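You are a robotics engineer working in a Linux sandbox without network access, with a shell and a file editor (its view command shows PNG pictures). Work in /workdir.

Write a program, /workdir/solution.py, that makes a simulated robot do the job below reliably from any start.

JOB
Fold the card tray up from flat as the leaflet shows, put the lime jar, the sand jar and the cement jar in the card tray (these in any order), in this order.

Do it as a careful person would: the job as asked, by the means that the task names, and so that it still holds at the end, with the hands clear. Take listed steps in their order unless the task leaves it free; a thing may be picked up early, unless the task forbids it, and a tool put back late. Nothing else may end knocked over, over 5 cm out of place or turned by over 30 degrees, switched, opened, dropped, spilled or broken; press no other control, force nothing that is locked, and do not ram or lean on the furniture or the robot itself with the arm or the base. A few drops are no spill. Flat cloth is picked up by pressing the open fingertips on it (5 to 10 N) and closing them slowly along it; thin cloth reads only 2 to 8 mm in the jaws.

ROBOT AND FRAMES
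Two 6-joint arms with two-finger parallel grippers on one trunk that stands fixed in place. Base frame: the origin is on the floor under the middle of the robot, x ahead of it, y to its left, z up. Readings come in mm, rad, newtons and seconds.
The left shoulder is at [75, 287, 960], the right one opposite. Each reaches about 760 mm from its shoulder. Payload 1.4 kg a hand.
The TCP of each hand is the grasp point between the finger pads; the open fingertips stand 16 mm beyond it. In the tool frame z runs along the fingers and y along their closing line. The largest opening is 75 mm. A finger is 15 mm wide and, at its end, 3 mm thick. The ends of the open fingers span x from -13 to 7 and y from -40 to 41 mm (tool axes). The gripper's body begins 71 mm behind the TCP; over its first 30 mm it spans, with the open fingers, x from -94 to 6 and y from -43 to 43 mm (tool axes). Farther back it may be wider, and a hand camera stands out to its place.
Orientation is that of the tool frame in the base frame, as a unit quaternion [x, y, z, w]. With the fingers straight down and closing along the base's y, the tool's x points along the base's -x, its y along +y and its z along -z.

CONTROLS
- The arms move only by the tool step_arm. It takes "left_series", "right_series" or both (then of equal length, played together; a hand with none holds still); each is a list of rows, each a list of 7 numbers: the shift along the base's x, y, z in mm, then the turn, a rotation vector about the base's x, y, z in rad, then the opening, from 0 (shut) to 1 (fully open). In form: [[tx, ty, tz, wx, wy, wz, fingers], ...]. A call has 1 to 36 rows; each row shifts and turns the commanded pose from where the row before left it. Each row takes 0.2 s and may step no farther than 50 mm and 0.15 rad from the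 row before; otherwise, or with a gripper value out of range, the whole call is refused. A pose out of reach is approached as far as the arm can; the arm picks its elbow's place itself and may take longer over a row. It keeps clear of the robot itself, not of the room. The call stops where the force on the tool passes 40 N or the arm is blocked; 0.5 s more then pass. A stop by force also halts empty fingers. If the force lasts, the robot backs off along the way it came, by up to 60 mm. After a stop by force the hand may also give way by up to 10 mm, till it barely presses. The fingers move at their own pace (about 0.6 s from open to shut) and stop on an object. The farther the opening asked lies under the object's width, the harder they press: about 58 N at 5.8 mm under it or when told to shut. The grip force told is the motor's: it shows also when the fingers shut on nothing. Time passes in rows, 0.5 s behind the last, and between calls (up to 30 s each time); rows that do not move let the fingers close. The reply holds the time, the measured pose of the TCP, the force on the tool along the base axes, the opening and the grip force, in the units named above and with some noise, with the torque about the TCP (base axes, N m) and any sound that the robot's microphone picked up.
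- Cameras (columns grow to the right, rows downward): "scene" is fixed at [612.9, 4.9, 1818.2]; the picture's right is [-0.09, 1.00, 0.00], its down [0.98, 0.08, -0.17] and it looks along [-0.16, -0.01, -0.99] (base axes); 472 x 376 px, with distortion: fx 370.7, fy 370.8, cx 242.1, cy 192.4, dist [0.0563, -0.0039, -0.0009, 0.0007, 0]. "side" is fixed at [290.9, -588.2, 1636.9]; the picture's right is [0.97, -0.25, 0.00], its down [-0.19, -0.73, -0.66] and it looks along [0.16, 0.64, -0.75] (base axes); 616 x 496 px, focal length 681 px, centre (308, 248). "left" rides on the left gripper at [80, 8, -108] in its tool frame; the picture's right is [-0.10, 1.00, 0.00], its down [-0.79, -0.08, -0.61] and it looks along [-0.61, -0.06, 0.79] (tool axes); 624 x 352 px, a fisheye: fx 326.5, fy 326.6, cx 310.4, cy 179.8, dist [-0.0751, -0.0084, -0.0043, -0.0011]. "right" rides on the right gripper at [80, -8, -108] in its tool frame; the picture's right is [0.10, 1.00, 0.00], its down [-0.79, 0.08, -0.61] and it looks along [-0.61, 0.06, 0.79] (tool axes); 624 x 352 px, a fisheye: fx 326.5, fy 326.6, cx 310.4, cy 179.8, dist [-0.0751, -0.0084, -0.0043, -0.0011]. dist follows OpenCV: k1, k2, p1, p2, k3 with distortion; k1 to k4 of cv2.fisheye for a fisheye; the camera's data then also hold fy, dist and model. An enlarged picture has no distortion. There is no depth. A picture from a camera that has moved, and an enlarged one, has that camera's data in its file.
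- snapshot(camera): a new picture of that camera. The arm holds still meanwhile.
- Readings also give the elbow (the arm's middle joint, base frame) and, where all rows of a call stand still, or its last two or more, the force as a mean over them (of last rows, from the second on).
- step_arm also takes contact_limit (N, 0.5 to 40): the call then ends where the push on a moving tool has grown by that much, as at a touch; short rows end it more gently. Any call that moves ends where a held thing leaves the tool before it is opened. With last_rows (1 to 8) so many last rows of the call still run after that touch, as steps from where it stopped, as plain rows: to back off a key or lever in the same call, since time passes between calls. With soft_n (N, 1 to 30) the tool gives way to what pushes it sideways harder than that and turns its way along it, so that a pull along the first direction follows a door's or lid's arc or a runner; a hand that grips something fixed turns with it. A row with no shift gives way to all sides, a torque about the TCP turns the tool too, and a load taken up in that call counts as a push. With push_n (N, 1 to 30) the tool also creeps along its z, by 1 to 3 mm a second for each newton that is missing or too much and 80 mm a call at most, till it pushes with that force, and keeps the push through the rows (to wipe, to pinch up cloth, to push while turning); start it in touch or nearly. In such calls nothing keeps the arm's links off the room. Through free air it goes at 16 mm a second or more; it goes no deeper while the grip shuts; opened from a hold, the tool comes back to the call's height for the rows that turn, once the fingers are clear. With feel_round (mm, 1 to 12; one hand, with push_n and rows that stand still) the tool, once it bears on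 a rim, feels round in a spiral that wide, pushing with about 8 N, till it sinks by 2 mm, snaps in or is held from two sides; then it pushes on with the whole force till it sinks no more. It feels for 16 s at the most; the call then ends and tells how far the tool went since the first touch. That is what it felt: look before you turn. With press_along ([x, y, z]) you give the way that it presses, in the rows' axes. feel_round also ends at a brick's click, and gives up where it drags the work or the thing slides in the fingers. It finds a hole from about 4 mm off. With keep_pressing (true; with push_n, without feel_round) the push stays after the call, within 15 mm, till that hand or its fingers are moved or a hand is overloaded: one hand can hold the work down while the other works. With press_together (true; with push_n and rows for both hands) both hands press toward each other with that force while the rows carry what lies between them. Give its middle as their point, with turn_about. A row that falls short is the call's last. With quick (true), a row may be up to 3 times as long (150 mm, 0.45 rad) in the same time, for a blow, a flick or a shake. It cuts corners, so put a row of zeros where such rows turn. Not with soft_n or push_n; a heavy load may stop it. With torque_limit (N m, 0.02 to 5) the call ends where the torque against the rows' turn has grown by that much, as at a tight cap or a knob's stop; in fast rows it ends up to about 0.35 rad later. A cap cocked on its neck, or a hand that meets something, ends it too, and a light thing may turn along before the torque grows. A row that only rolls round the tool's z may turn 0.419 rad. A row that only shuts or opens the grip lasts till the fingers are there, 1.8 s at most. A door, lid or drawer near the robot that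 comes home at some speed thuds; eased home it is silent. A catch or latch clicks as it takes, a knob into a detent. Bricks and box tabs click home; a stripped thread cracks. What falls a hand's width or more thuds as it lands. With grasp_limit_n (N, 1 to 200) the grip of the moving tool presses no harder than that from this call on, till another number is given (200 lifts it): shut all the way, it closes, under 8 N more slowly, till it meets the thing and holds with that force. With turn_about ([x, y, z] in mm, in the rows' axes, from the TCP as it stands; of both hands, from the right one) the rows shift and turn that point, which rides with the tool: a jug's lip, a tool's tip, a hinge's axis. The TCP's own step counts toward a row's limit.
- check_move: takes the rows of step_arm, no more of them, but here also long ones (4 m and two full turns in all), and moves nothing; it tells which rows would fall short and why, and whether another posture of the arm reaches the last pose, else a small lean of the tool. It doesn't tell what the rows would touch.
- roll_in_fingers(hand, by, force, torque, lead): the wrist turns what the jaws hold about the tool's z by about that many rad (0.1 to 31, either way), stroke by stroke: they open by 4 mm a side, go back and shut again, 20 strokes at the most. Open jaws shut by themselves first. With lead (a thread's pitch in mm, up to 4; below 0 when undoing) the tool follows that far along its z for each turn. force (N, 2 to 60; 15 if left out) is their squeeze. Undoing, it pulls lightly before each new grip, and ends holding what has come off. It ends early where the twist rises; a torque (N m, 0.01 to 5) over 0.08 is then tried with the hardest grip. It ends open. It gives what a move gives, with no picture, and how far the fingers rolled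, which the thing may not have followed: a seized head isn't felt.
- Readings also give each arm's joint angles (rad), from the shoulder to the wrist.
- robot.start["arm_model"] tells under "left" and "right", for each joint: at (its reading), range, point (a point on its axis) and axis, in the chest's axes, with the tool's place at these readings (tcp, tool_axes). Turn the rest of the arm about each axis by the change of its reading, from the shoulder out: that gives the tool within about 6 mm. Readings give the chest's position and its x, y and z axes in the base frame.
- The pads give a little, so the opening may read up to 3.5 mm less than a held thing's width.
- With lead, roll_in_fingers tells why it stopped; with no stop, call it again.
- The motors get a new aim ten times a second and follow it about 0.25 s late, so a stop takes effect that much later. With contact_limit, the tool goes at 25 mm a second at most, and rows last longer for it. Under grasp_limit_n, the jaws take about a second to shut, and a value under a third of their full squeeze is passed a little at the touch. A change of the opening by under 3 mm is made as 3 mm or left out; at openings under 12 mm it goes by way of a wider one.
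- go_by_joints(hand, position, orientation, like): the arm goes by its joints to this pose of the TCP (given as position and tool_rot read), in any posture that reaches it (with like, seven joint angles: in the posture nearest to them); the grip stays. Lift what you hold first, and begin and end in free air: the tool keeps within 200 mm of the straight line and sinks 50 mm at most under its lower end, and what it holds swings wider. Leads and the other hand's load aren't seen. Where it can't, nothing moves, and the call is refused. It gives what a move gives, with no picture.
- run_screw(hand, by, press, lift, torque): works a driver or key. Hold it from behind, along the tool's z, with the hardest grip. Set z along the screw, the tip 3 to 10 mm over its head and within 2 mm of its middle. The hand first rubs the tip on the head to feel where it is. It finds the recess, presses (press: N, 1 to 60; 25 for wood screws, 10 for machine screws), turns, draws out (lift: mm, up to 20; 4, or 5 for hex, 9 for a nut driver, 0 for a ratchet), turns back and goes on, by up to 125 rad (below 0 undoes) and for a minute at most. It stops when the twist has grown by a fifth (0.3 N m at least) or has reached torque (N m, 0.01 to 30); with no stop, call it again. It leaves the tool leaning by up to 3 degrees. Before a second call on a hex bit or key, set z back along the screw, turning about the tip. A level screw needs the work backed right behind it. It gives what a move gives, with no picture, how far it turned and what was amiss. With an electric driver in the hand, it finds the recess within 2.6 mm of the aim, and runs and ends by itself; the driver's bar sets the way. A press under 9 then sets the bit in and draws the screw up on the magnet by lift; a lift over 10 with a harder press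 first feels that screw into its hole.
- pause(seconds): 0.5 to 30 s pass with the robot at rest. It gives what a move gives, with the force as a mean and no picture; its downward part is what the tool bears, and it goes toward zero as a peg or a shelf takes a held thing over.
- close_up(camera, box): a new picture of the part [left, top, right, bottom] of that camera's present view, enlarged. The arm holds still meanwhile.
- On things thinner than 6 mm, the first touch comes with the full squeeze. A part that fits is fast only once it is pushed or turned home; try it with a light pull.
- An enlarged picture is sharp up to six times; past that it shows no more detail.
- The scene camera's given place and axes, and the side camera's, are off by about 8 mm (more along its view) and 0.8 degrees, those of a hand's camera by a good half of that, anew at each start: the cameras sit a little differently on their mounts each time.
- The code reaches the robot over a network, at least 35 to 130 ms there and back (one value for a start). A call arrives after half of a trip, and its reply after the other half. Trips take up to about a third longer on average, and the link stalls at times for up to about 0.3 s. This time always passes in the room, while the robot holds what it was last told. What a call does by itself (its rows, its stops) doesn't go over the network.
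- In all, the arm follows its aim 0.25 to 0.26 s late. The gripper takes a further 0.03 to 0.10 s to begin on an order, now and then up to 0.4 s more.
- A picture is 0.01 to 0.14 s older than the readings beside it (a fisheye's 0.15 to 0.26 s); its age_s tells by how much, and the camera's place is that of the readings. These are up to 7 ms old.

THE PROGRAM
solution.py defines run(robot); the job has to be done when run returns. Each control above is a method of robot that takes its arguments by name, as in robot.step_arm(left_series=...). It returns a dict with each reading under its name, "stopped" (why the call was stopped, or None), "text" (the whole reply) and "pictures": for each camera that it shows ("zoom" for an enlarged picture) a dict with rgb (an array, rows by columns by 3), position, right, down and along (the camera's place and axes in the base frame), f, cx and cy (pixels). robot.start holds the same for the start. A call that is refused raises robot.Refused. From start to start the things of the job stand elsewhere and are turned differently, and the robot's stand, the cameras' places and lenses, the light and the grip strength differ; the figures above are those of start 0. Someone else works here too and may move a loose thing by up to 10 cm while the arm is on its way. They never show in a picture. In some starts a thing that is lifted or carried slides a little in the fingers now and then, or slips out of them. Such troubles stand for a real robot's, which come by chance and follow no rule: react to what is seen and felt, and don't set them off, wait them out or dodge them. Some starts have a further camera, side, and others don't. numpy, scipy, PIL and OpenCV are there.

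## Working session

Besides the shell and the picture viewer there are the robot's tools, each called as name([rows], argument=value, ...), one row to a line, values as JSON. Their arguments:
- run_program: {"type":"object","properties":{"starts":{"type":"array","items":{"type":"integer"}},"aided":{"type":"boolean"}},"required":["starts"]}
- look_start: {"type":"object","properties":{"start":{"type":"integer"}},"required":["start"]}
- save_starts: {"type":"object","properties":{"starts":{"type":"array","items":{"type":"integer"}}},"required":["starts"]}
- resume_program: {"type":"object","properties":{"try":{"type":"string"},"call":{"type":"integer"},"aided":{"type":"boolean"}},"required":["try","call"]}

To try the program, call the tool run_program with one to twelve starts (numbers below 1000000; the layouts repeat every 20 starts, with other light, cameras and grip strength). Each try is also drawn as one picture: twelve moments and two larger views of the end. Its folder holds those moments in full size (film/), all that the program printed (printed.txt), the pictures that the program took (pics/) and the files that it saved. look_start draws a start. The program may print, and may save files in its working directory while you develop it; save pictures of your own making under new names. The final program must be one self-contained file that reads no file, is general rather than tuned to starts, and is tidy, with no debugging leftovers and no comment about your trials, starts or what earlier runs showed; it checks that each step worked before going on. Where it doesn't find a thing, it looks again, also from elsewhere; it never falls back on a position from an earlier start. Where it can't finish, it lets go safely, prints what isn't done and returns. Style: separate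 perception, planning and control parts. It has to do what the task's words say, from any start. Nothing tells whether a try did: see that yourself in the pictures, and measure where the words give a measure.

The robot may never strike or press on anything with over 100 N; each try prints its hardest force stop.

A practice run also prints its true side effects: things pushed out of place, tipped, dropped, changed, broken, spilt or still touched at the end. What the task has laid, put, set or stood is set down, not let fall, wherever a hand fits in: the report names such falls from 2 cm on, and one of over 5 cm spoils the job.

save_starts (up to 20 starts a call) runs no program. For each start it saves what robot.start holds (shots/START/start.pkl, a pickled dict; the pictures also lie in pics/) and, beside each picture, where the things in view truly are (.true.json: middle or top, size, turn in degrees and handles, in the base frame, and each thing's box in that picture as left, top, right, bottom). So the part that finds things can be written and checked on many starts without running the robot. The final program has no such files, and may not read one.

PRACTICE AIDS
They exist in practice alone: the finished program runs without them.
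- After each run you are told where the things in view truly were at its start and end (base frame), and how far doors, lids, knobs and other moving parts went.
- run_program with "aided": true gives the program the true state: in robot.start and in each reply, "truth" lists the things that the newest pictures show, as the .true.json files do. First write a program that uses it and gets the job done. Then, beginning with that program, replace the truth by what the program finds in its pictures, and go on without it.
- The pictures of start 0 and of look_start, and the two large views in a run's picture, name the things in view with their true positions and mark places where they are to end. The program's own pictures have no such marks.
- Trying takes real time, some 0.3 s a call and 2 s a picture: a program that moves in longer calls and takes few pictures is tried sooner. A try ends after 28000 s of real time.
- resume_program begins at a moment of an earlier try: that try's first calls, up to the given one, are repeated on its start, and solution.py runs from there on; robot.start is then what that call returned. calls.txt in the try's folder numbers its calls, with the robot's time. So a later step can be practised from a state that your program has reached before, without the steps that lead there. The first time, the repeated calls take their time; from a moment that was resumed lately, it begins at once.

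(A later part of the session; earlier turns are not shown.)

```bash
cd /workdir; ls; ls dev; cat dev/rig3.py; cat dev/p5.py; cat dev/e24.py; cat dev/mk.sh dev/last.sh
```

```text
dev
pics
runs
shots
solution.py
start0
tab.py
aik.py
cal.py
dry.py
e1.py
e10.py
e11.py
e12.py
e13.py
e14.py
e15.py
e16.py
e17.py
e18.py
e19.py
e2.py
e20.py
e21.py
e22.py
e23.py
e24.py
e25.py
e26.py
e27.py
e28.py
e29.py
e3.py
e4.py
e5.py
e6.py
e7.py
e8.py
e9.py
kin.py
last.sh
lg.py
lib0.py
lt.py
mk.sh
mont.py
p1.py
p2.py
p3.py
p4.py
p5.py
rect.py
rig.py
rig2.py
rig3.py
t1.py
t10.py
t11.py
t12.py
t2.py
t3.py
t4.py
t5.py
t6.py
t7.py
t8.py
t9.py
vis.py
x_start0.pkl
x_start8.pkl
SHORT={'front wall':'F','back wall':'B','right front ear':'rfe','right back ear':'rbe','left front ear':'lfe','left back ear':'lbe','right outer wall':'ro','right wall top':'rt','right inner wall':'ri','left outer wall':'lo','left wall top':'lt','left inner wall':'li'}
KP=np.array([80,80,80,10,10,10.]); FLEX=np.radians([.13,.06,.14,.35,.42,.3]); FRIC=np.radians([.15,.38,.33,.22,.26,.23])
Z=np.array([0,0,1.]); U=np.array([1.,0,0]); V=np.array([0,1.,0])
class W:
    def __init__(s,p,R,w=0,F=(0,0,0),side=0,M=(0,0,0)): s.p=np.array(p,float); s.R=R; s.w=w; s.F=np.array(F,float); s.side=side; s.M=np.array(M,float)
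    def off(s): return np.array([-1,s.side*s.w/2,16.])
    def on(s,side): return W(s.p+s.R[:,1]*(side-s.side)*s.w/2,s.R,s.w,s.F,side,s.M)
    def but(s,**k): return W(**{**dict(p=s.p,R=s.R,w=s.w,F=s.F,side=s.side,M=s.M),**k})
    def into(s,B,C): return W(C+B@s.p,B@s.R,s.w,B@s.F,s.side,B@s.M)
class Stop(Exception): pass
class G:
    soft=False
    def __init__(s,robot,n):
        import glob
        st0=pickle.load(open(f'/workdir/shots/{n}/start.pkl','rb')); s.st0=st0
        s.r=robot; s.last=dict(robot.start); s.n=0; s.log=[]; s.out=open('out.txt','w'); s.states={}; s.squeeze=False
        H=('left','right'); s.kin={h:Kin(st0,h) for h in H}
        X=pickle.load(open(f'/workdir/dev/x_start{n}.pkl','rb')); s.cal={h:Cal(s.kin[h],h,X[h]) for h in H}
        s.T={}; s.absorb(robot.start); old=None
        for f in sorted(glob.glob('/workdir/runs/*/st.pkl')) if robot.start['t']>0 else []:
            for k,v in pickle.load(open(f,'rb')).items():
                if abs(k[0]-s.key()[0])<1.01 and np.abs(np.subtract(k,s.key())[1:]).max()<1.5: old=v
        s.qc={h:s.q(h) for h in H}; s.b={h:np.zeros(6) for h in H}; s.tau={h:np.zeros(6) for h in H}
        if old:
            s.cmd,goal,T,s.B,s.C=old; s.T={**T,**s.T}; s.goal={h:W(**goal[h]) for h in H}; s.say('resumed')
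        else:
            s.anchor(); s.cmd={h:s.pose(h) for h in H}; s.goal={h:s.world(h) for h in H}
    def say(s,*a): print(*a,file=s.out,flush=True)
    def key(s): return (round(s.last['t'],1),*s.last['left_position'],*s.last['right_position'])
    def save(s): pickle.dump((dict(s.r.start),s.log),open('log.pkl','wb')); pickle.dump(s.states,open('st.pkl','wb'))
    def q(s,h): return np.array(s.last[h+'_joint angles'])[JI]
    def pose(s,h): return np.array(s.last[h+'_position'],float),Rot.from_quat(s.last[h+'_tool_rot']).as_matrix()
    def width(s,h): return s.last[h+'_width']
    def world(s,h,side=0):
        p,R=s.cal[h].true(s.q(h)-FLEX*s.tau[h]); w=W(p,R,s.width(h),side=side); w.p=p+R@w.off(); return w
    def local(s,w): return w.into(s.B.T,-s.B.T@s.C)
    def at(s,h,side=0): return s.local(s.world(h,side))
    def aim(s,h): return s.local(s.goal[h])
    def absorb(s,r):
        for t in r.get('truth',[]): s.T[t['name']]=t
        s.seen={t['name'] for t in r.get('truth',[])}
    def anchor(s):
        t=s.T['card tray']; s.B=rz(t['yaw']+90); s.C=np.r_[t['centre'][:2],740.]
    def call(s,name,**k):
        r=getattr(s.r,name)(**k); s.n+=1; s.last.update(r); s.log.append((name,k,dict(r))); s.absorb(r)
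        if hasattr(s,'goal'): s.states[s.key()]=(dict(s.cmd),{h:dict(vars(w)) for h,w in s.goal.items()},dict(s.T),s.B,s.C)
        return r
    def nominal(s,h,w):
        pn,Rn,q,e=s.cal[h].solve(w.p-w.R@w.off(),w.R,s.qc[h]); s.b[h]=np.clip(s.b[h]+(q-s.qc[h])/np.radians(.2),-1,1); s.qc[h]=q
        if e>1 and getattr(s,'short',-1)!=s.n: s.short=s.n; s.say('   IK short',h,round(e),np.degrees(q),s.local(w).p)
        pp,RR,P,A,_=s.kin[h].chain(q); tau=s.tau[h]=np.cross(A,pp+RR@w.off()-P)@w.F/1000+A@w.M
        return s.kin[h].fk(q+tau/KP+FLEX*tau+FRIC*s.b[h])
    def hover(s,tag='',**H):
        s.go(tag,hold=1,**H)
        for h in H:
            if h in s.cmd: s.cmd[h]=s.kin[h].fk(s.q(h)+FRIC*s.b[h])
    def rows(s,h,ws,step,rstep):
        rows=[]
        for w in ws:
            a=s.goal[h].on(w.side); d=rv(w.R@a.R.T)
            n=int(np.ceil(max(1,np.linalg.norm(w.p-a.p)/step,np.linalg.norm(d)/rstep,np.linalg.norm(w.F-a.F)/2.5,abs(w.w-a.w)/(8 if w.side else 99))-1e-6))
            for j in range(1,n+1):
                f=j/n; m=W(a.p+f*(w.p-a.p),rotm(d*f)@a.R,a.w+f*(w.w-a.w),a.F+f*(w.F-a.F),w.side,a.M+f*(w.M-a.M)); pn,Rn=s.nominal(h,m)
                dp=pn-s.cmd[h][0]; dr=rv(Rn@s.cmd[h][1].T); k=int(np.ceil(max(1e-9,np.linalg.norm(dp)/49,np.linalg.norm(dr)/.149)))
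                rows+=[[*map(float,dp/k),*map(float,dr/k),0. if s.squeeze else float(np.clip(m.w/75,0,1))]]*k; s.cmd[h]=(pn,Rn)
            s.goal[h]=w
        return rows
    def go(s,tag='',step=35,rstep=.13,hold=0,kw={},**H):
        rows={h:s.rows(h,[w.into(s.B,s.C) for w in (ws if isinstance(ws,list) else [ws])],step,rstep) for h,ws in H.items()}
        N=max(map(len,rows.values()))+hold
        for r in rows.values(): r+=[[0]*6+[r[-1][6]]]*(N-len(r))
        for i in range(0,N,36):
            r=s.call('step_arm',**{h+'_series':v[i:i+36] for h,v in rows.items()},**kw)
            s.check(r,H,tag)
        if tag: s.rep(tag,H)
    def check(s,r,H,tag=''):
        bad=[l for l in r['text'].split('\n') if 'out of reach' in l]
        if r['stopped'] or bad:
            s.rep(tag,H); s.say('STOP',(r['stopped'] or '')[:90],bad)
            if s.soft:
                for h in H: s.tau[h]=np.zeros(6); s.cmd[h]=s.pose(h); s.goal[h]=s.world(h); s.qc[h]=s.q(h); s.b[h]=np.zeros(6)
                s.squeeze=False; raise Stop
            s.look(); s.save(); raise SystemExit
    def state(s):
        t=s.T['card tray']; d=s.B.T@(np.array(t['centre'])-s.C)
        return f"tray{'' if 'card tray' in s.seen else '?'} {d.round().astype(int).tolist()} yaw {t['yaw']+90:.0f} tilt {t['tilt']:.0f} "+' '.join(f"{b}={s.ang(a):.0f}{'' if 'card tray '+a in s.seen else '?'}" for a,b in SHORT.items() if abs(s.ang(a))>=1.5)
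    def ang(s,a): return s.T.get('card tray '+a,{}).get('now',0)
    def rep(s,tag,hs=()):
        o=''; I=lambda x: str(np.round(x).astype(int).tolist()).replace(' ','')
        for h in hs:
            a=s.aim(h); m=s.at(h,a.side); o+=f" {h[0]} {I(m.p)} d{I(m.p-a.p)} F{I(-s.B.T@s.last[h+'_ft_force'])} w{s.width(h):.0f}/{s.last[h+'_finger_force']:.0f}"
        snd=[l for l in s.last['text'].split('\n') if 'sound' in l or 'hear' in l or 'click' in l]
        s.say(s.n,tag,o,'|',s.state(),*snd)
    def look(s,cam='side',P=(0,0,30),half=260):
        c=s.st0['pictures'][cam]; P=s.C+s.B@np.array(P,float)
        u,v=project(c,P); k=half*c['f']/((P-c['position'])@c['along']); H,Wd=c['rgb'].shape[:2]
        return s.call('close_up',camera=cam,box=[int(max(0,u-k)),int(max(0,v-k*.8)),int(min(Wd,u+k)),int(min(H,v+k*.8))])
    def park(s,hs=('left','right'),snap=True):
        P={'left':[250,470,1000],'right':[250,-400,1000]}
        s.go(**{h:s.local(W(P[h],DOWN,0)) for h in hs},step=45)
        if snap: s.call('snapshot',camera='scene')
def guard(f):
    def run(robot):
        try: f(robot)
        except SystemExit: pass
    return run
sind=lambda a: np.sin(np.radians(a)); cosd=lambda a: np.cos(np.radians(a))
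HAND={1:'left',-1:'right'}; NAME={1:'back wall',-1:'front wall'}; O=(0,0,0)
def detail(g,h,d,tag):
    p,R=g.cal[h].true(g.q(h)-FLEX*g.tau[h]); w=g.width(h); t=g.T['card tray']; C=np.array(t['centre']); d=g.B@d
    side=-np.sign(R[:,1]@d); A=p+R@[0,side*w/2,16]-C; B=p+R@[0,-side*w/2,16]-C; th=g.ang(NAME[int(round(d[0]))])
    E=(66.5+58*cosd(th))*d+(58*sind(th))*Z; f=-np.array(g.last[h+'_ft_force'])
    g.say(g.n,tag,f"t {np.degrees(np.arcsin(R[:,2]@d)):.1f} th {th:.1f} A {A@d:.1f},{A[2]+1:.1f} h0 {-(E-B)@R[:,2]:.1f} w {w:.1f} G {g.last[h+'_finger_force']:.0f} F {f@d:.0f},{f[2]:.0f} x {C[0]:.0f} tilt {t['tilt']} time {g.last['t']}")
def pry(g,h,d,R0,th,top,first,shut,t0=-4):
    ax=np.cross(d,Z); side=-np.sign(R0[:,1]@d); Rt=lambda t: rotm(ax*np.radians(t))@R0
    we=58*cosd(th)+1.5*sind(th)-3; w0=70; u0=59
    def P(t,F,X=0,w=w0,z=0,u=67): return W(u*d+(3+z)*Z,Rt(t),w,-F*Z-X*d,side)
    N=lambda t: np.interp(t,[20,30,40],[22,15,11]); X=lambda t: np.interp(t,[20,40],[2,0])
    g.hover(**{h:[P(t0,0,z=110,u=u0)]*first+[P(t0,0,z=22,u=u0),P(t0,0,z=14,u=u0)]},kw=dict(grasp_limit_n=200))
    g.go(**{h:[P(t0,0,z=4,u=u0),P(t0,2,u=u0),P(t0,19,u=u0)]},step=5); detail(g,h,d,'press')
    if shut:
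        g.go(**{h:[P(t0,19,0,w,u=u0+3) for w in np.arange(w0-4,we+5,-4)]})
        g.go(**{h:P(t0,19,0,g.goal[h].w,u=u0+3)},kw=dict(grasp_limit_n=30))
        r=g.call('step_arm',**{h+'_series':[[0]*7]*3},grasp_limit_n=30); detail(g,h,d,'shut'); g.goal[h].w=0; g.check(r,[h])
        return g.width(h)>8
    w=we-(2.5 if th<5 else 5)
    g.go(**{h:[P(t0,19,0,x,u=u) for x,u in zip(np.linspace(w0,w,6)[1:],(u0,u0+1,u0+3,u0+5,67))]},hold=2,kw=dict(grasp_limit_n=16)); detail(g,h,d,'close')
    g.squeeze=th>=5
    if g.last[h+'_finger_force']>5:
        g.go(**{h:[P(t,N(t),X(t),w) for t in np.r_[t0,2:top:5,top]]},rstep=.04,kw=dict(grasp_limit_n=15)); detail(g,h,d,'   lift')
        g.call('pause',seconds=2); g.squeeze=False
        g.go(**{h:P(top,5,0,70)},hold=1,kw=dict(grasp_limit_n=200))
    g.squeeze=False; g.go(**{h:P(-3,3,0,70)},kw=dict(grasp_limit_n=200))
    g.go('rel',**{h:P(t0,0,0,w0,9,g.at(h,side).p@d)})
    return True
def wall(g,sg,top,at,to,h='left'):
    d=sg*U; ax=np.cross(d,Z); R0=rz(-90)@DOWN
    for k in range(9):
        th=g.ang(NAME[sg])
        g.soft=True
        try: more=pry(g,h,d,R0,th,30 if th<5 else 38,k==0,th>28)
        except Stop: more=True; a=g.aim(h); g.go('rec',**{h:[a.but(w=70),a.but(w=70,p=a.p+8*Z)]},kw=dict(grasp_limit_n=200))
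        g.anchor(); g.soft=False
        if not more: break
    if g.ang(NAME[sg])<60: g.save(); raise SystemExit
    Rt=lambda t: rotm(ax*np.radians(t))@R0; hinge=66.5*d+1.5*Z
    def Q(t,w=0,F=3,l=24,M=0): return W(hinge+Rt(t)@[0,0,-l],Rt(t),w,-(F+M/.133)*Z,0,M*ax)
    g.go(**{h:Q(-4,0,6,2)},kw=dict(grasp_limit_n=30))
    g.go('set',**{h:Q(26,0,4,2,.6)},rstep=.06,hold=5); g.go(**{h:Q(-8,0,3,2)},rstep=.08)
    a=Q(-8,36,2,2); a=a.but(p=a.p+6*d); g.go('loose',**{h:a},hold=1,kw=dict(grasp_limit_n=200)); g.anchor()
    a=Q(-8,36,0); a=a.but(p=a.p+6*d); g.hover('up',**{h:a})
    g.go(**{h:Q(-8,14,0)}); g.go('pinch',**{h:Q(-8,0,0)},hold=3)
    a=g.aim(h); sh=g.B.T@(np.r_[at,740]-g.C); g.go('moved',**{h:a.but(p=a.p+sh+1*Z)},step=12); g.C=np.r_[at,740.]
    g.go('over',**{h:[Q(0,M=.3),Q(top/2,M=.65)]},rstep=.05)
    for t in(top-18,top-12,top-6,top): g.go('over',**{h:Q(t,M=.9)},rstep=.05,hold=5)
    g.go('back',**{h:[Q(top-25,M=.4),Q(0,F=1)]},rstep=.08)
    a=g.aim(h); a=a.but(p=a.p+g.B.T@(np.r_[to,740]-g.C)+1*Z,F=O); g.go('moved',**{h:a},step=12)
    a=a.but(w=40); g.go(**{h:a},hold=2); g.go('off',**{h:a.but(p=a.p+100*Z)}); g.anchor()
def grab(g,sv,lean=20,v=80):
    h=HAND[-sv]; R=rx(sv*lean)@rz(sv*90)@DOWN; p=np.array([-66.5,-sv*v,9])
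    g.hover(**{h:[W(p+[-2,0,110],R,50),W(p+[-2,0,70],R,50)]}); g.go(**{h:W(p+[-2,0,25],R,50)}); g.go(**{h:W(p,R,50)},step=6)
    g.go(**{h:[W(p,R,w) for w in (40,30,20,10,0)]},hold=3); g.go('grab',**{h:W(p,R,0,-14*Z,0,[0,.2,0])}); g.anchor()
def ear(g,su,sv,top=142,wait=3,r=42,l=30,t=20):
    h=HAND[sv]; th=g.ang(NAME[su]); R=rx(-sv*t)@rz(-sv*70)@DOWN
    H=np.array([su*(66.5+l*cosd(th)),sv*105,1.5+l*sind(th)]); n=np.array([-su*sind(th),0,cosd(th)]); e=sv*V
    def P(a,dz=0): return W(H+r*(cosd(a)*e+sind(a)*n)+(9+5*sind(max(a,0)))*(sind(a)*e-cosd(a)*n)+dz*Z,R)
    g.hover(**{h:[P(-30,70),P(-30)]})
    g.go('ear',**{h:[P(a) for a in np.linspace(-15,top,16)]})
    g.call('pause',seconds=wait)
    g.go('off',**{h:[P(top-25),P(top-50),P(top-70,5),P(top-70,70)]})
def E(sv,side,s,z,t,w,Fs=0,Fz=0,u=0,lean=12): return W(sv*s*V+z*Z+u*U,rx(-sv*t)@ry(-lean)@DOWN,w,sv*Fs*V+Fz*Z,side*sv)
def lean(g,sv,deg,dz=0,F=14,M=0):
    o=HAND[-sv]; a=g.held; h=np.array([-66.5,0,1.5]); h[1]=a.p[1]; R=ry(-deg)
    return {o:W(h+R@(a.p-h)+dz*Z,R@a.R,0,-F*Z,0,[0,M,0])}
def raise_end(g,sv,t0=22,log=False):
    h=HAND[sv]; o=HAND[-sv]; P=lambda s,z,t,Fs=0,Fz=0,w=75,u=-25: E(sv,1,s,z,t,w,Fs,Fz,u)
    g.held=g.aim(o); g.go(**lean(g,sv,14)); g.go(**lean(g,sv,14,0,0)); g.go('lifted',**lean(g,sv,14,30,0),step=6)
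    g.hover(**{h:[P(242,100,t0),P(242,25,t0)]})
    g.go(**{h:P(240,9,t0)},step=5)
    g.go('in',**{h:P(215,9,28)},step=4,hold=1)
    g.go('down',**lean(g,sv,14,0,0),**{h:[P(215,13,28,-1,.5)]},step=6); g.go(**lean(g,sv,14))
    path=[P(208,37,27,-1,.8),P(191,63,25,-1.3,.8,u=-20),P(167,82,25,-1.7,.6,u=-15),P(140,90,25,-2,u=-10),P(115,90,25,-2.5,u=-8),P(95,87,25,-2.5,-1,60,-8),P(78,80,25,-2,-3,50,-8)]
    if log:
        for k,w in enumerate(path): g.go(f'p{k}',**{h:w},step=3 if k<3 else 5)
    else: g.go(**{h:path[:3]},step=3); g.go('up',**{h:path[3:]},step=5)
    g.call('pause',seconds=3); g.rep('held',[h])
    g.go('rel',**{h:[P(100,95,25,w=60,u=-8),P(135,100,25,u=-8),P(180,105,25,u=-8),P(190,150,25,u=-8)]},step=15)
    g.go('upright',**lean(g,sv,0,M=.2))
def close_end(g,sv,log=False):
    h=HAND[sv]; P=lambda s,z,t,w=56,Fs=0,Fz=0: E(sv,-1,s,z,t,w,Fs,Fz,-4)
    g.hover(**{h:[P(185,140,25),P(180,92,25)]})
    path=[P(150,90,25,56,-1),P(125,92,25,56,-2.5),P(97,90,25,56,-3,-1.5),P(76,82,22,56,-2.5,-4),P(71,64,12,52,-1,-7),P(72,48,4,44,0,-8),P(76,33,0,37,1,-7),P(85,18,0,28,1,-4),P(95,14,0,17,0,-2)]
    for k,w in enumerate(path): g.go(f'c{k}' if log else '',**{h:w},step=6)
    g.go('pinch',**{h:P(104,14,0,0,0,-2)},hold=3)
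    g.go(**{h:P(90,14,0,30)},hold=1); g.go('off',**{h:P(90,100,0,30)})
@guard
def run(robot):
    g=G(robot,8); g.park()
    wall(g,1,70,[420,180],[410,190]); wall(g,-1,40,[365,195],[365,195])
    g.park(); g.anchor()
    grab(g,-1)
    for su in(1,-1): ear(g,su,-1,top=148)
    raise_end(g,-1); close_end(g,-1,log=True)
    g.look(); g.save()
#!/bin/bash
cd /workdir/dev; (cat kin.py vis.py; sed '/^if __name__/,$d' cal.py; cat rig3.py "$@") | grep -v '^from \(kin\|rig\|vis\) import' > ../solution.py
#!/bin/bash
cd /workdir; d=$(ls -d runs/* | tail -1); echo $d; cat $d/out.txt $d/printed.txt | cut -c1-260
f=$(ls $d/pics/*.png | grep -v /000_); [ -n "$f" ] && python3 dev/mont.py ${1:-3} ${2:-1} $f
```

```bash
cd /workdir; cat dev/kin.py dev/aik.py dev/vis.py dev/cal.py dev/dry.py
```

```text
import numpy as np, cv2, time, pickle, json
from scipy.spatial.transform import Rotation as Rot
from scipy.optimize import least_squares
np.set_printoptions(precision=1,suppress=True,linewidth=200)
def rotm(v): return cv2.Rodrigues(np.asarray(v,float).reshape(3,1))[0]
def rv(R): return Rot.from_matrix(R).as_rotvec()
def rz(d): return rotm([0,0,np.radians(d)])
def ry(d): return rotm([0,np.radians(d),0])
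def rx(d): return rotm([np.radians(d),0,0])
DOWN=np.diag([-1.,1,-1])
def frame(z,x):
    z=np.array(z,float); z/=np.linalg.norm(z); x=np.array(x,float); x-=z*(x@z); x/=np.linalg.norm(x)
    return np.c_[x,np.cross(z,x),z]
JI=[0,1,3,4,5,6]
class Kin:
    def __init__(s,start,h):
        m=start['arm_model'][h]; C=np.array(start['chest axes'],float).T; o=np.array(start['chest position'],float)
        s.q0=np.array(m['at'])[JI]; s.lim=np.array(m['range'])[JI]
        s.pt=np.array(m['point'])[JI]@C.T+o; s.ax=np.array(m['axis'])[JI]@C.T; s.ax/=np.linalg.norm(s.ax,axis=1)[:,None]
        s.p0=C@m['tcp']+o; u,_,vt=np.linalg.svd(C@np.array(m['tool_axes']).T); s.R0=u@vt
    def chain(s,q):
        R=np.eye(3); t=np.zeros(3); P=[];A=[];L=[]
        for i in range(6):
            P.append(R@s.pt[i]+t); A.append(R@s.ax[i])
            Ri=rotm(s.ax[i]*(q[i]-s.q0[i])); t=t+R@(s.pt[i]-Ri@s.pt[i]); R=R@Ri; L.append((R,t))
        return R@s.p0+t,R@s.R0,np.array(P),np.array(A),L
    def fk(s,q): return s.chain(q)[:2]
    def ik(s,p,R,q):
        q=np.array(q,float)
        for it in range(60):
            pp,RR,P,A,_=s.chain(q); e=np.r_[p-pp,200*cv2.Rodrigues(R@RR.T)[0].ravel()]
            if np.linalg.norm(e)<0.02: break
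            J=np.r_[np.cross(A,pp-P).T,200*A.T]
            d=np.linalg.solve(J.T@J+25*np.eye(6),J.T@e); d*=min(1,0.4/np.abs(d).max())
            q=np.clip(q+d,s.lim[:,0],s.lim[:,1])
        return q,np.linalg.norm(e)
def project(c,P):
    d=(np.asarray(P,float)-c['position'])@np.array([c['right'],c['down'],c['along']]).T
    return proj_cam(c,d)
def proj_cam(c,d):
    if c.get('model')=='fisheye':
        r=np.hypot(d[...,0],d[...,1])+1e-9; t=np.arctan2(r,d[...,2]); k=c['dist']; t2=t*t
        s=t*(1+t2*(k[0]+t2*(k[1]+t2*(k[2]+t2*k[3]))))/r; x=d[...,0]*s; y=d[...,1]*s
    else:
        x=d[...,0]/d[...,2]; y=d[...,1]/d[...,2]
        if c.get('model')=='radial':
            k1,k2,p1,p2,k3=c['dist']; r2=x*x+y*y; s=1+r2*(k1+r2*(k2+r2*k3))
            x,y=x*s+2*p1*x*y+p2*(r2+2*x*x),y*s+p1*(r2+2*y*y)+2*p2*x*y
    return np.stack([c['cx']+c['f']*x,c['cy']+c.get('fy',c['f'])*y],-1)
from kin import *
LIM=np.array([[-148,173],[-88,118],[20,175],[-88,88],[2,178],[-118,118.]])
def aik(h,tip,R):
    W=np.array(tip,float)+R@[-44,0,-182.4]-[60,300 if h=='left' else -300,960]
    a=np.arctan2(W[1],W[0]); Ra=rz(-np.degrees(a))@R; z=Ra[:,2]
    d=np.array([z[0],z[2]]); d/=np.linalg.norm(d)
    J=np.array([np.hypot(W[0],W[1])-20,W[2]])-74*d
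    L1,L2=264,252.3; D=np.linalg.norm(J)
    if D>L1+L2: return np.full(6,999.)
    pit=np.arctan2(d[0],-d[1])
    e=np.arccos((D*D-L1*L1-L2*L2)/(2*L1*L2))
    q2=np.arctan2(J[0],J[1])-np.arctan2(L2*np.sin(e),L1+L2*np.cos(e))
    q3=e+np.arctan2(60,245)
    q4=np.pi*1.0-q2-q3-pit
    Rb=ry(np.degrees(pit))@Ra
    s=np.arcsin(Rb[1,2]); Rc=rx(-np.degrees(s))@Rb
    q6=np.arctan2(-Rc[1,0],-Rc[0,0])
    return np.degrees([-a,q2,q3,q4,np.pi/2+s,q6])
def margin(h,tip,R):
    q=aik(h,tip,R); return np.minimum(q-LIM[:,0],LIM[:,1]-q).min()
if __name__=='__main__':
    st=pickle.load(open('../shots/8/start.pkl','rb')); k=Kin(st,'left')
    for q in ([20,40,100,30,70,50],[-10,60,70,50,120,-80]):
        p,R=k.fk(np.radians(q)); print(q,aik('left',p+R@[0,0,16],R))
    for name,sg in(('front',-1),('back',1)):
      for h in('left','right'):
        print(name,h)
        for y in(80,130,180,230):
            row=[]
            for x in(280,315,350,385,420,465):
                best=(0,)
                for v in(-70,0,70):
                  for roll in(90,-90):
                    for t in(-30,-15,0,15,30,45):
                        top=-1
                        for o in range(0,61,5):
                            if margin(h,[x+sg*66,y+v,748],ry(-sg*o)@rx(t)@rz(roll)@DOWN)<3: break
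                            top=o
                        if top>best[0] or (top==best[0]>0 and abs(t)<abs(best[3])): best=(top,v,roll,t)
                row.append(f'{str(best):22s}')
            print(y,*row)
from kin import *
TABLE=740.; THICK=3.
def outline():
    q=[(124.4,0),(124.4,105.9),(122.4,105.9),(120,143),(107,167.4),(74,167.4),None,(64,169),(60.8,229),(48,229),None,(22,229),(0,229)]
    segs=[]
    for a,b in zip(q,q[1:]):
        if a is None or b is None: continue
        a=np.array(a,float);b=np.array(b,float)
        if np.linalg.norm(a-b)<5: continue
        d=(b-a)/np.linalg.norm(b-a); n=np.array([d[1],-d[0]])
        for su in(1,-1):
            for sv in(1,-1): segs.append((a*[su,sv],b*[su,sv],n*[su,sv]))
    P=[];N=[]
    for a,b,n in segs:
        L=np.linalg.norm(a-b); k=max(2,int(L/5))
        for f in np.linspace(2/L,1-2/L,k): P.append(np.r_[a+f*(b-a),THICK]); N.append(np.r_[n,0])
    return np.array(P),np.array(N)
OUT_P,OUT_N=outline()
POLY=np.array([(124.4,0),(124.4,105.9),(120,143),(107,167.4),(64,167.4),(60.8,229),(0,229)])
POLY=np.r_[POLY,(POLY*[-1,1])[::-1]]; POLY=np.r_[POLY,(POLY*[1,-1])[::-1]]
def warmth(rgb):
    f=cv2.GaussianBlur(rgb.astype('f4'),(0,0),0.8)
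    return (f[...,0]-f[...,2])/(f.sum(-1)+30), f.mean(-1)
def sample(im,uv): 
    return cv2.remap(im,uv[...,0].astype('f4'),uv[...,1].astype('f4'),cv2.INTER_LINEAR,borderMode=cv2.BORDER_CONSTANT,borderValue=np.nan)
def cam_pose(c): return np.array(c['position'],float),np.array([c['right'],c['down'],c['along']]).T
def ortho(R):
    u,_,v=np.linalg.svd(R); return u@v
def fit_cam(c,p,R,reach=(30,16,8,4,3,3),show=None):
    """camera pose (p,R) in the blank's frame"""
    w,gr=warmth(c['rgb']); R=ortho(R)
    f=c['rgb'].astype('f4'); 
    for rad in reach:
        P=OUT_P.copy()
        side=((p-P)*OUT_N).sum(1)>0
        P[side,2]=0.0
        uv=proj_cam(c,(P-p)@R); tn=np.cross(OUT_N,[0,0,1.])
        t=proj_cam(c,(P+tn-p)@R)-uv; n=np.c_[t[:,1],-t[:,0]]; n/=np.linalg.norm(n,axis=1)[:,None]
        n*=np.sign((n*(proj_cam(c,(P+OUT_N-p)@R)-uv)).sum(1))[:,None]
        s=np.arange(-rad-4,rad+4.01,0.5); g=uv[:,None]+s[None,:,None]*n[:,None]
        W=sample(w,g); G=sample(gr,g)
        D=W[:,:-8]-W[:,8:]; ok=(G[:,8:]>0.75*G[:,:-8])&(G[:,:-8]>50)
        D=np.where(ok&np.isfinite(D),D,0)
        i=D.argmax(1); r=np.arange(len(P)); best=D[r,i]
        good=best>0.045
        off=np.zeros(len(P))
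        for j in np.flatnonzero(good):
            lo=max(0,i[j]-1); seg=W[j,lo:i[j]+10]; d=np.maximum(0,seg[:-1]-seg[1:])**2; 
            if not np.isfinite(d).all(): good[j]=False; continue
            off[j]=s[lo]+0.25+0.5*(d@np.arange(len(d)))/d.sum()
        Q=P[good]; tg=(uv+off[:,None]*n)[good]; ng=n[good]
        def res(x): return np.r_[((proj_cam(c,(Q-p-x[:3])@(rotm(x[3:]/200)@R))-tg)*ng).sum(1),x*0.01]
        o=least_squares(res,np.zeros(6),loss='cauchy',f_scale=max(0.5,rad/6))
        p=p+o.x[:3]; R=rotm(o.x[3:]/200)@R
    e=o.fun[:-6]; inl=np.abs(e)<1.2
    if show:
        im=cv2.resize(c['rgb'][...,::-1],None,fx=2,fy=2)
        for a,b in zip(tg,inl): cv2.circle(im,tuple(int(x) for x in (a+0.25)*2),1,(0,255,0) if b else (0,0,255),-1)
        cv2.imwrite(show,im)
    return p,R,dict(n=int(inl.sum()),tot=len(e),rms=float(np.sqrt((e[inl]**2).mean())),Q=Q[inl],tg=tg[inl],ng=ng[inl])
MOUNT={'left':(np.array([80,8,-108.]),ortho(np.array([[-0.097,0.995,0],[-0.787,-0.077,-0.612],[-0.609,-0.059,0.791]]).T)),
       'right':(np.array([80,-8,-108.]),ortho(np.array([[0.097,0.995,0],[-0.787,0.077,-0.612],[-0.609,0.059,0.791]]).T))}
def find_tips(pics,h):
    c=pics[0]; mp,mR=MOUNT[h]
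    g=np.median([p['rgb'].astype('f4').max(-1) for p in pics],0).astype('f4')
    out=[]
    for sy in(-1,1):
        uv=proj_cam(c,(np.array([6,sy*39.3,15.5])-mp)@mR)
        x0,y0=int(uv[0])-40,int(uv[1])-40; S=8
        w=cv2.resize(g[y0:y0+90,x0:x0+80],None,fx=S,fy=S,interpolation=cv2.INTER_CUBIC)
        lo,hi=np.percentile(w,8),np.percentile(w,65)
        n,lab,stt,_=cv2.connectedComponentsWithStats((w<(lo+hi)/2).astype('u1'))
        m=lab==1+stt[1:,4].argmax()
        ys,xs=np.nonzero(m); top=ys.min()
        lo=np.median(w[m&(np.arange(len(w))[:,None]<top+12*S)])
        sel=ys<top+2.5*S
        out.append([x0+(xs[sel].mean()+.5)/S-.5,y0+(top+.0)/S-.5])
    return np.array(out)
def unproject(c,uv):
    uv=np.asarray(uv,float); x=(uv[...,0]-c['cx'])/c['f']; y=(uv[...,1]-c['cy'])/c.get('fy',c['f'])
    if c.get('model')=='fisheye':
        r=np.hypot(x,y)+1e-9; t=r.copy(); k=c['dist']
        for _ in range(12): t2=t*t; t=r/(1+t2*(k[0]+t2*(k[1]+t2*(k[2]+t2*k[3]))))
        return np.stack([x/r*np.sin(t),y/r*np.sin(t),np.cos(t)],-1)
    d=np.stack([x,y,np.ones_like(x)],-1)
    if c.get('model')=='radial':
        for _ in range(8): d[...,:2]+=(uv-proj_cam(c,d))/c['f']
    return d/np.linalg.norm(d,axis=-1,keepdims=True)
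def tips_mid(c,h,uv,sep=78.6):
    mp,mR=MOUNT[h]; d=unproject(c,uv)@mR.T
    s=np.linalg.lstsq(np.c_[-d[0],d[1]],[0,sep,0],rcond=None)[0]
    return mp+(s[0]*d[0]+s[1]*d[1])/2
from vis import *
MASS=np.array([0,1.4,0.98,0.47,0.4,0.75])
def gravity(k,q):
    p,R,P,A,L=k.chain(q)
    com=np.array([P[1],(P[1]+P[2])/2,(P[2]+P[3])/2,(P[3]+P[4])/2,(P[4]+P[5])/2,p+R@[-40,0,-100]])
    out=np.zeros(6)
    for i in range(1,6):
        m=(MASS[i:,None]*(com[i:]-P[i])).sum(0); out[i]=-9.81e-3*(A[i,0]*m[1]-A[i,1]*m[0])
    return out
X0=np.r_[np.zeros(12),0,0.0,0.3,0.5,0.3,0.1,np.zeros(6),np.zeros(6)]
SG=np.r_[[2]*6,[5]*3,[0.4]*3,0.01,0.05,0.1,0.2,0.3,0.1,[12]*3,[1.0]*3,[0.15]*6]
class Cal:
    def __init__(s,k,h,x=None): s.k=k; s.h=h; s.x=X0.copy() if x is None else x
    def true(s,q,x=None,d=0,G=None):
        x=s.x if x is None else x; k=s.k
        if G is None: G=gravity(k,q)
        p,R=k.fk(q+np.radians(x[:6]+x[12:18]*G+x[24:30]*d))
        Rb=rotm(np.radians(x[21:24])); return Rb@(p-k.pt[0])+k.pt[0]+x[18:21],Rb@R
    def mount(s,x=None):
        x=s.x if x is None else x; mp,mR=MOUNT[s.h]; return mp+x[6:9],rotm(np.radians(x[9:12]))@mR
    def solve(s,p,R,q):
        pn,Rn=p.copy(),R.copy()
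        for _ in range(4):
            q,e=s.k.ik(pn,Rn,q); pt,Rt=s.true(q); pq,Rq=s.k.fk(q)
            pn=pq+p-pt; Rn=R@Rt.T@Rq
        return pn,Rn,q,e
    def fit(s,views,tips):
        G=[gravity(s.k,v['q']) for v in views]; c=views[0]['c']
        TP=np.array([[6,-39.3,15.5],[6,39.3,15.5]])
        def res(x):
            mp,mR=s.mount(x); out=[]
            for v,g in zip(views,G):
                p,R=s.true(v['q'],x,v['d'],g)
                out.append(((proj_cam(c,(v['Q']-p-R@mp)@(R@mR))-v['tg'])*v['ng']).sum(1)*0.7)
            return np.r_[np.concatenate(out),(proj_cam(c,(TP-mp)@mR)-tips).ravel()/0.15,(x-X0)/SG]
        o=least_squares(res,s.x); s.x=o.x
        return np.sqrt((o.fun[:-34]**2).mean())/0.7,o.fun[-34:-30]*0.15
if __name__=='__main__':
  import sys
  np.set_printoptions(precision=2)
  for run in sys.argv[1:]:
    st,B,C,data=pickle.load(open(f'../runs/{run}/cal.pkl','rb')); X={}
    for h in('left','right'):
        k=Kin(st,h); D=[d for d in data if d[0]==h]
        Q=[np.array(d[2][h+'_joint angles'])[JI] for d in D]
        DQ=[np.sign(b-a) for a,b in zip([Q[0]]+Q[:-1],Q)]
        V=[dict(q=q,d=dq,c=d[1],Q=d[5]['Q'][::3]@B.T+C,tg=d[5]['tg'][::3],ng=d[5]['ng'][::3]) for q,dq,d in zip(Q,DQ,D)]
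        cal=Cal(k,h); print(run,h,cal.fit(V,find_tips([d[1] for d in D],h)),cal.x); X[h]=cal.x
    pickle.dump(X,open(f'x_{run[4:]}.pkl','wb'))
import sys,os,pickle,json,glob,numpy as np
sys.path.insert(0,'/workdir'); os.chdir('/tmp')
import solution as S
class Fake:
    class Refused(Exception): pass
    def __init__(s,i):
        s.start=pickle.load(open(f'/workdir/shots/{i}/start.pkl','rb')); T={}
        for f in glob.glob(f'/workdir/shots/{i}/pics/*.true.json'):
            for t in json.load(open(f))['things']: T[t['name']]=t
        s.start['truth']=list(T.values())
        for a in sys.argv[2:]:
            if '_start' in a:
                run,_,n=a.partition(':'); st,log=pickle.load(open(f'/workdir/runs/{run}/log.pkl','rb'))
                t=float(open(f'/workdir/runs/{run}/calls.txt').read().strip().split('\n')[int(n)-1 if n else -1].split()[1])
                for e in log:
                    if e[2].get('t',0)>t+.06: break
                    for x in e[2].get('truth',[]): T[x['name']]=x
                    s.start.update({k:v for k,v in e[2].items() if k not in('pictures','truth')})
                s.start['truth']=list(T.values())
        s.st=dict(s.start); s.k={h:S.Kin(s.start,h) for h in('left','right')}
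        s.q={h:np.array(s.start[h+'_joint angles'])[S.JI] for h in s.k}
    def step_arm(s,**k):
        for h in s.k:
            for row in k.get(h+'_series',[]):
                p=np.array(s.st[h+'_position'])+row[:3]; R=S.rotm(row[3:6])@S.Rot.from_quat(s.st[h+'_tool_rot']).as_matrix()
                s.q[h],e=s.k[h].ik(p,R,s.q[h]); s.st[h+'_position']=p; s.st[h+'_tool_rot']=S.Rot.from_matrix(R).as_quat()
                s.st[h+'_joint angles']=np.insert(s.q[h],2,0); s.st[h+'_width']=75*row[6]
        return dict(s.st)
    def __getattr__(s,n): return lambda **k: dict(s.st)
S.G.save=lambda s:None
S.run(Fake(int(sys.argv[1])))
L=open('/tmp/out.txt').read().split('\n')
print('\n'.join(l[:200] for l in L if 'short' in l or 'v' in sys.argv))
```

```bash
cd /workdir; sed -i 's/wall(g,1,70,/wall(g,1,65,/' dev/e24.py; bash dev/mk.sh p5.py e24.py; python3 dev/dry.py 8
```

```text
(no output)
```

View /workdir/start0/pics/000_side.png

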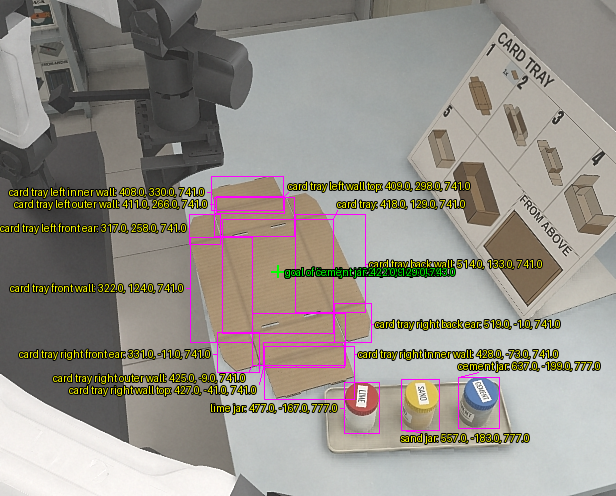

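run_program(starts=[8], aided=true)

```text
start 8: the program ran to its end; ended at 306 s after 140 calls; force stops 1, the hardest at 40 N; side effects: keep box is still touched; keep box front is still touched; picture: runs/052_start8/film.png
truly, at the start (base frame, mm): card tray middle [365.0, 180.0, 741.0], turned -90.0 degrees; lime jar middle [323.0, -140.0, 777.0], turned -90.0 degrees; card tray inside top [369.0, 180.0, 743.0], turned -90.0 degrees; sand jar middle [405.0, -140.0, 777.0], turned -90.0 degrees; cement jar middle [487.0, -140.0, 777.0], turned -90.0 degrees; jar tray middle [405.0, -140.0, 745.0], turned -90.0 degrees; card tray front wall middle [269.0, 180.0, 741.0], turned to 0.0 degrees (shut 90.0, open 0.0); card tray right inner wall middle [365.0, -22.0, 741.0], turned to 0.0 degrees (shut 90.0, open 0.0); card tray right front ear middle [271.0, 45.0, 741.0], turned to 0.0 degrees (shut 90.0, open 0.0); card tray right wall top middle [365.0, 10.0, 741.0], turned to 0.0 degrees (shut 90.0, open 0.0); card tray right outer wall middle [365.0, 42.0, 741.0], turned to 0.0 degrees (shut 90.0, open 0.0); card tray back wall middle [461.0, 180.0, 741.0], turned to 0.0 degrees (shut 90.0, open 0.0); card tray left front ear middle [271.0, 315.0, 741.0], turned to 0.0 degrees (shut 90.0, open 0.0); card tray left outer wall middle [365.0, 318.0, 741.0], turned to 0.0 degrees (shut 90.0, open 0.0); card tray right back ear middle [459.0, 45.0, 741.0], turned to 0.0 degrees (shut 90.0, open 0.0); card tray left wall top middle [365.0, 350.0, 741.0], turned to 0.0 degrees (shut 90.0, open 0.0)
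truly, at the end (base frame, mm): card tray middle [349.0, 202.0, 742.0], turned -91.0 degrees; lime jar middle [323.0, -140.0, 777.0], turned -90.0 degrees; card tray inside top [353.0, 202.0, 743.0], turned -91.0 degrees; sand jar middle [405.0, -140.0, 777.0], turned -90.0 degrees; cement jar middle [487.0, -140.0, 777.0], turned -90.0 degrees; card tray left front ear middle [285.0, 338.0, 769.0], turned to -0.1 degrees (shut 90.0, open 0.0); card tray front wall middle [283.0, 203.0, 771.0], turned to 90.2 degrees (shut 90.0, open 0.0); card tray left outer wall middle [351.0, 339.0, 742.0], turned to 0.9 degrees (shut 90.0, open 0.0); card tray right front ear middle [308.0, 87.0, 769.0], turned to 69.1 degrees (shut 90.0, open 0.0); card tray left wall top middle [352.0, 372.0, 742.0], turned to 0.5 degrees (shut 90.0, open 0.0); card tray right back ear middle [416.0, 66.0, 769.0], turned to 5.8 degrees (shut 90.0, open 0.0); card tray right outer wall middle [347.0, 64.0, 742.0], turned to -0.0 degrees (shut 90.0, open 0.0); card tray right wall top middle [346.0, 33.0, 743.0], turned to 29.7 degrees (shut 90.0, open 0.0); card tray right inner wall middle [346.0, 6.0, 760.0], turned to 3.2 degrees (shut 90.0, open 0.0); card tray left inner wall middle [352.0, 404.0, 743.0], turned to 0.2 degrees (shut 90.0, open 0.0); card tray left back ear middle [431.0, 334.0, 767.0], turned to -14.2 degrees (shut 90.0, open 0.0)
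truly, parts that move: card tray front wall turns from 90 (shut) to 0 (open) degrees: 0 at the start, 0 to 132.8 on the way, 90.2 at the end; card tray right inner wall turns from 90 (shut) to 0 (open) degrees: 0 at the start, -0.1 to 14.9 on the way, 3.2 at the end; card tray right front ear turns from 90 (shut) to 0 (open) degrees: 0 at the start, 0 to 122.7 on the way, 69.1 at the end; card tray right wall top turns from 90 (shut) to 0 (open) degrees: 0 at the start, -0.1 to 63.3 on the way, 29.7 at the end; card tray right outer wall turns from 90 (shut) to 0 (open) degrees: 0 at the start, -1.4 to 3.1 on the way, -0 at the end; card tray back wall turns from 90 (shut) to 0 (open) degrees: 0 at the start, 0 to 151.8 on the way, 78.1 at the end; card tray left front ear turns from 90 (shut) to 0 (open) degrees: 0 at the start, -0.1 to 0.2 on the way, -0.1 at the end; card tray left outer wall turns from 90 (shut) to 0 (open) degrees: 0 at the start, 0 to 1.9 on the way, 0.9 at the end
```

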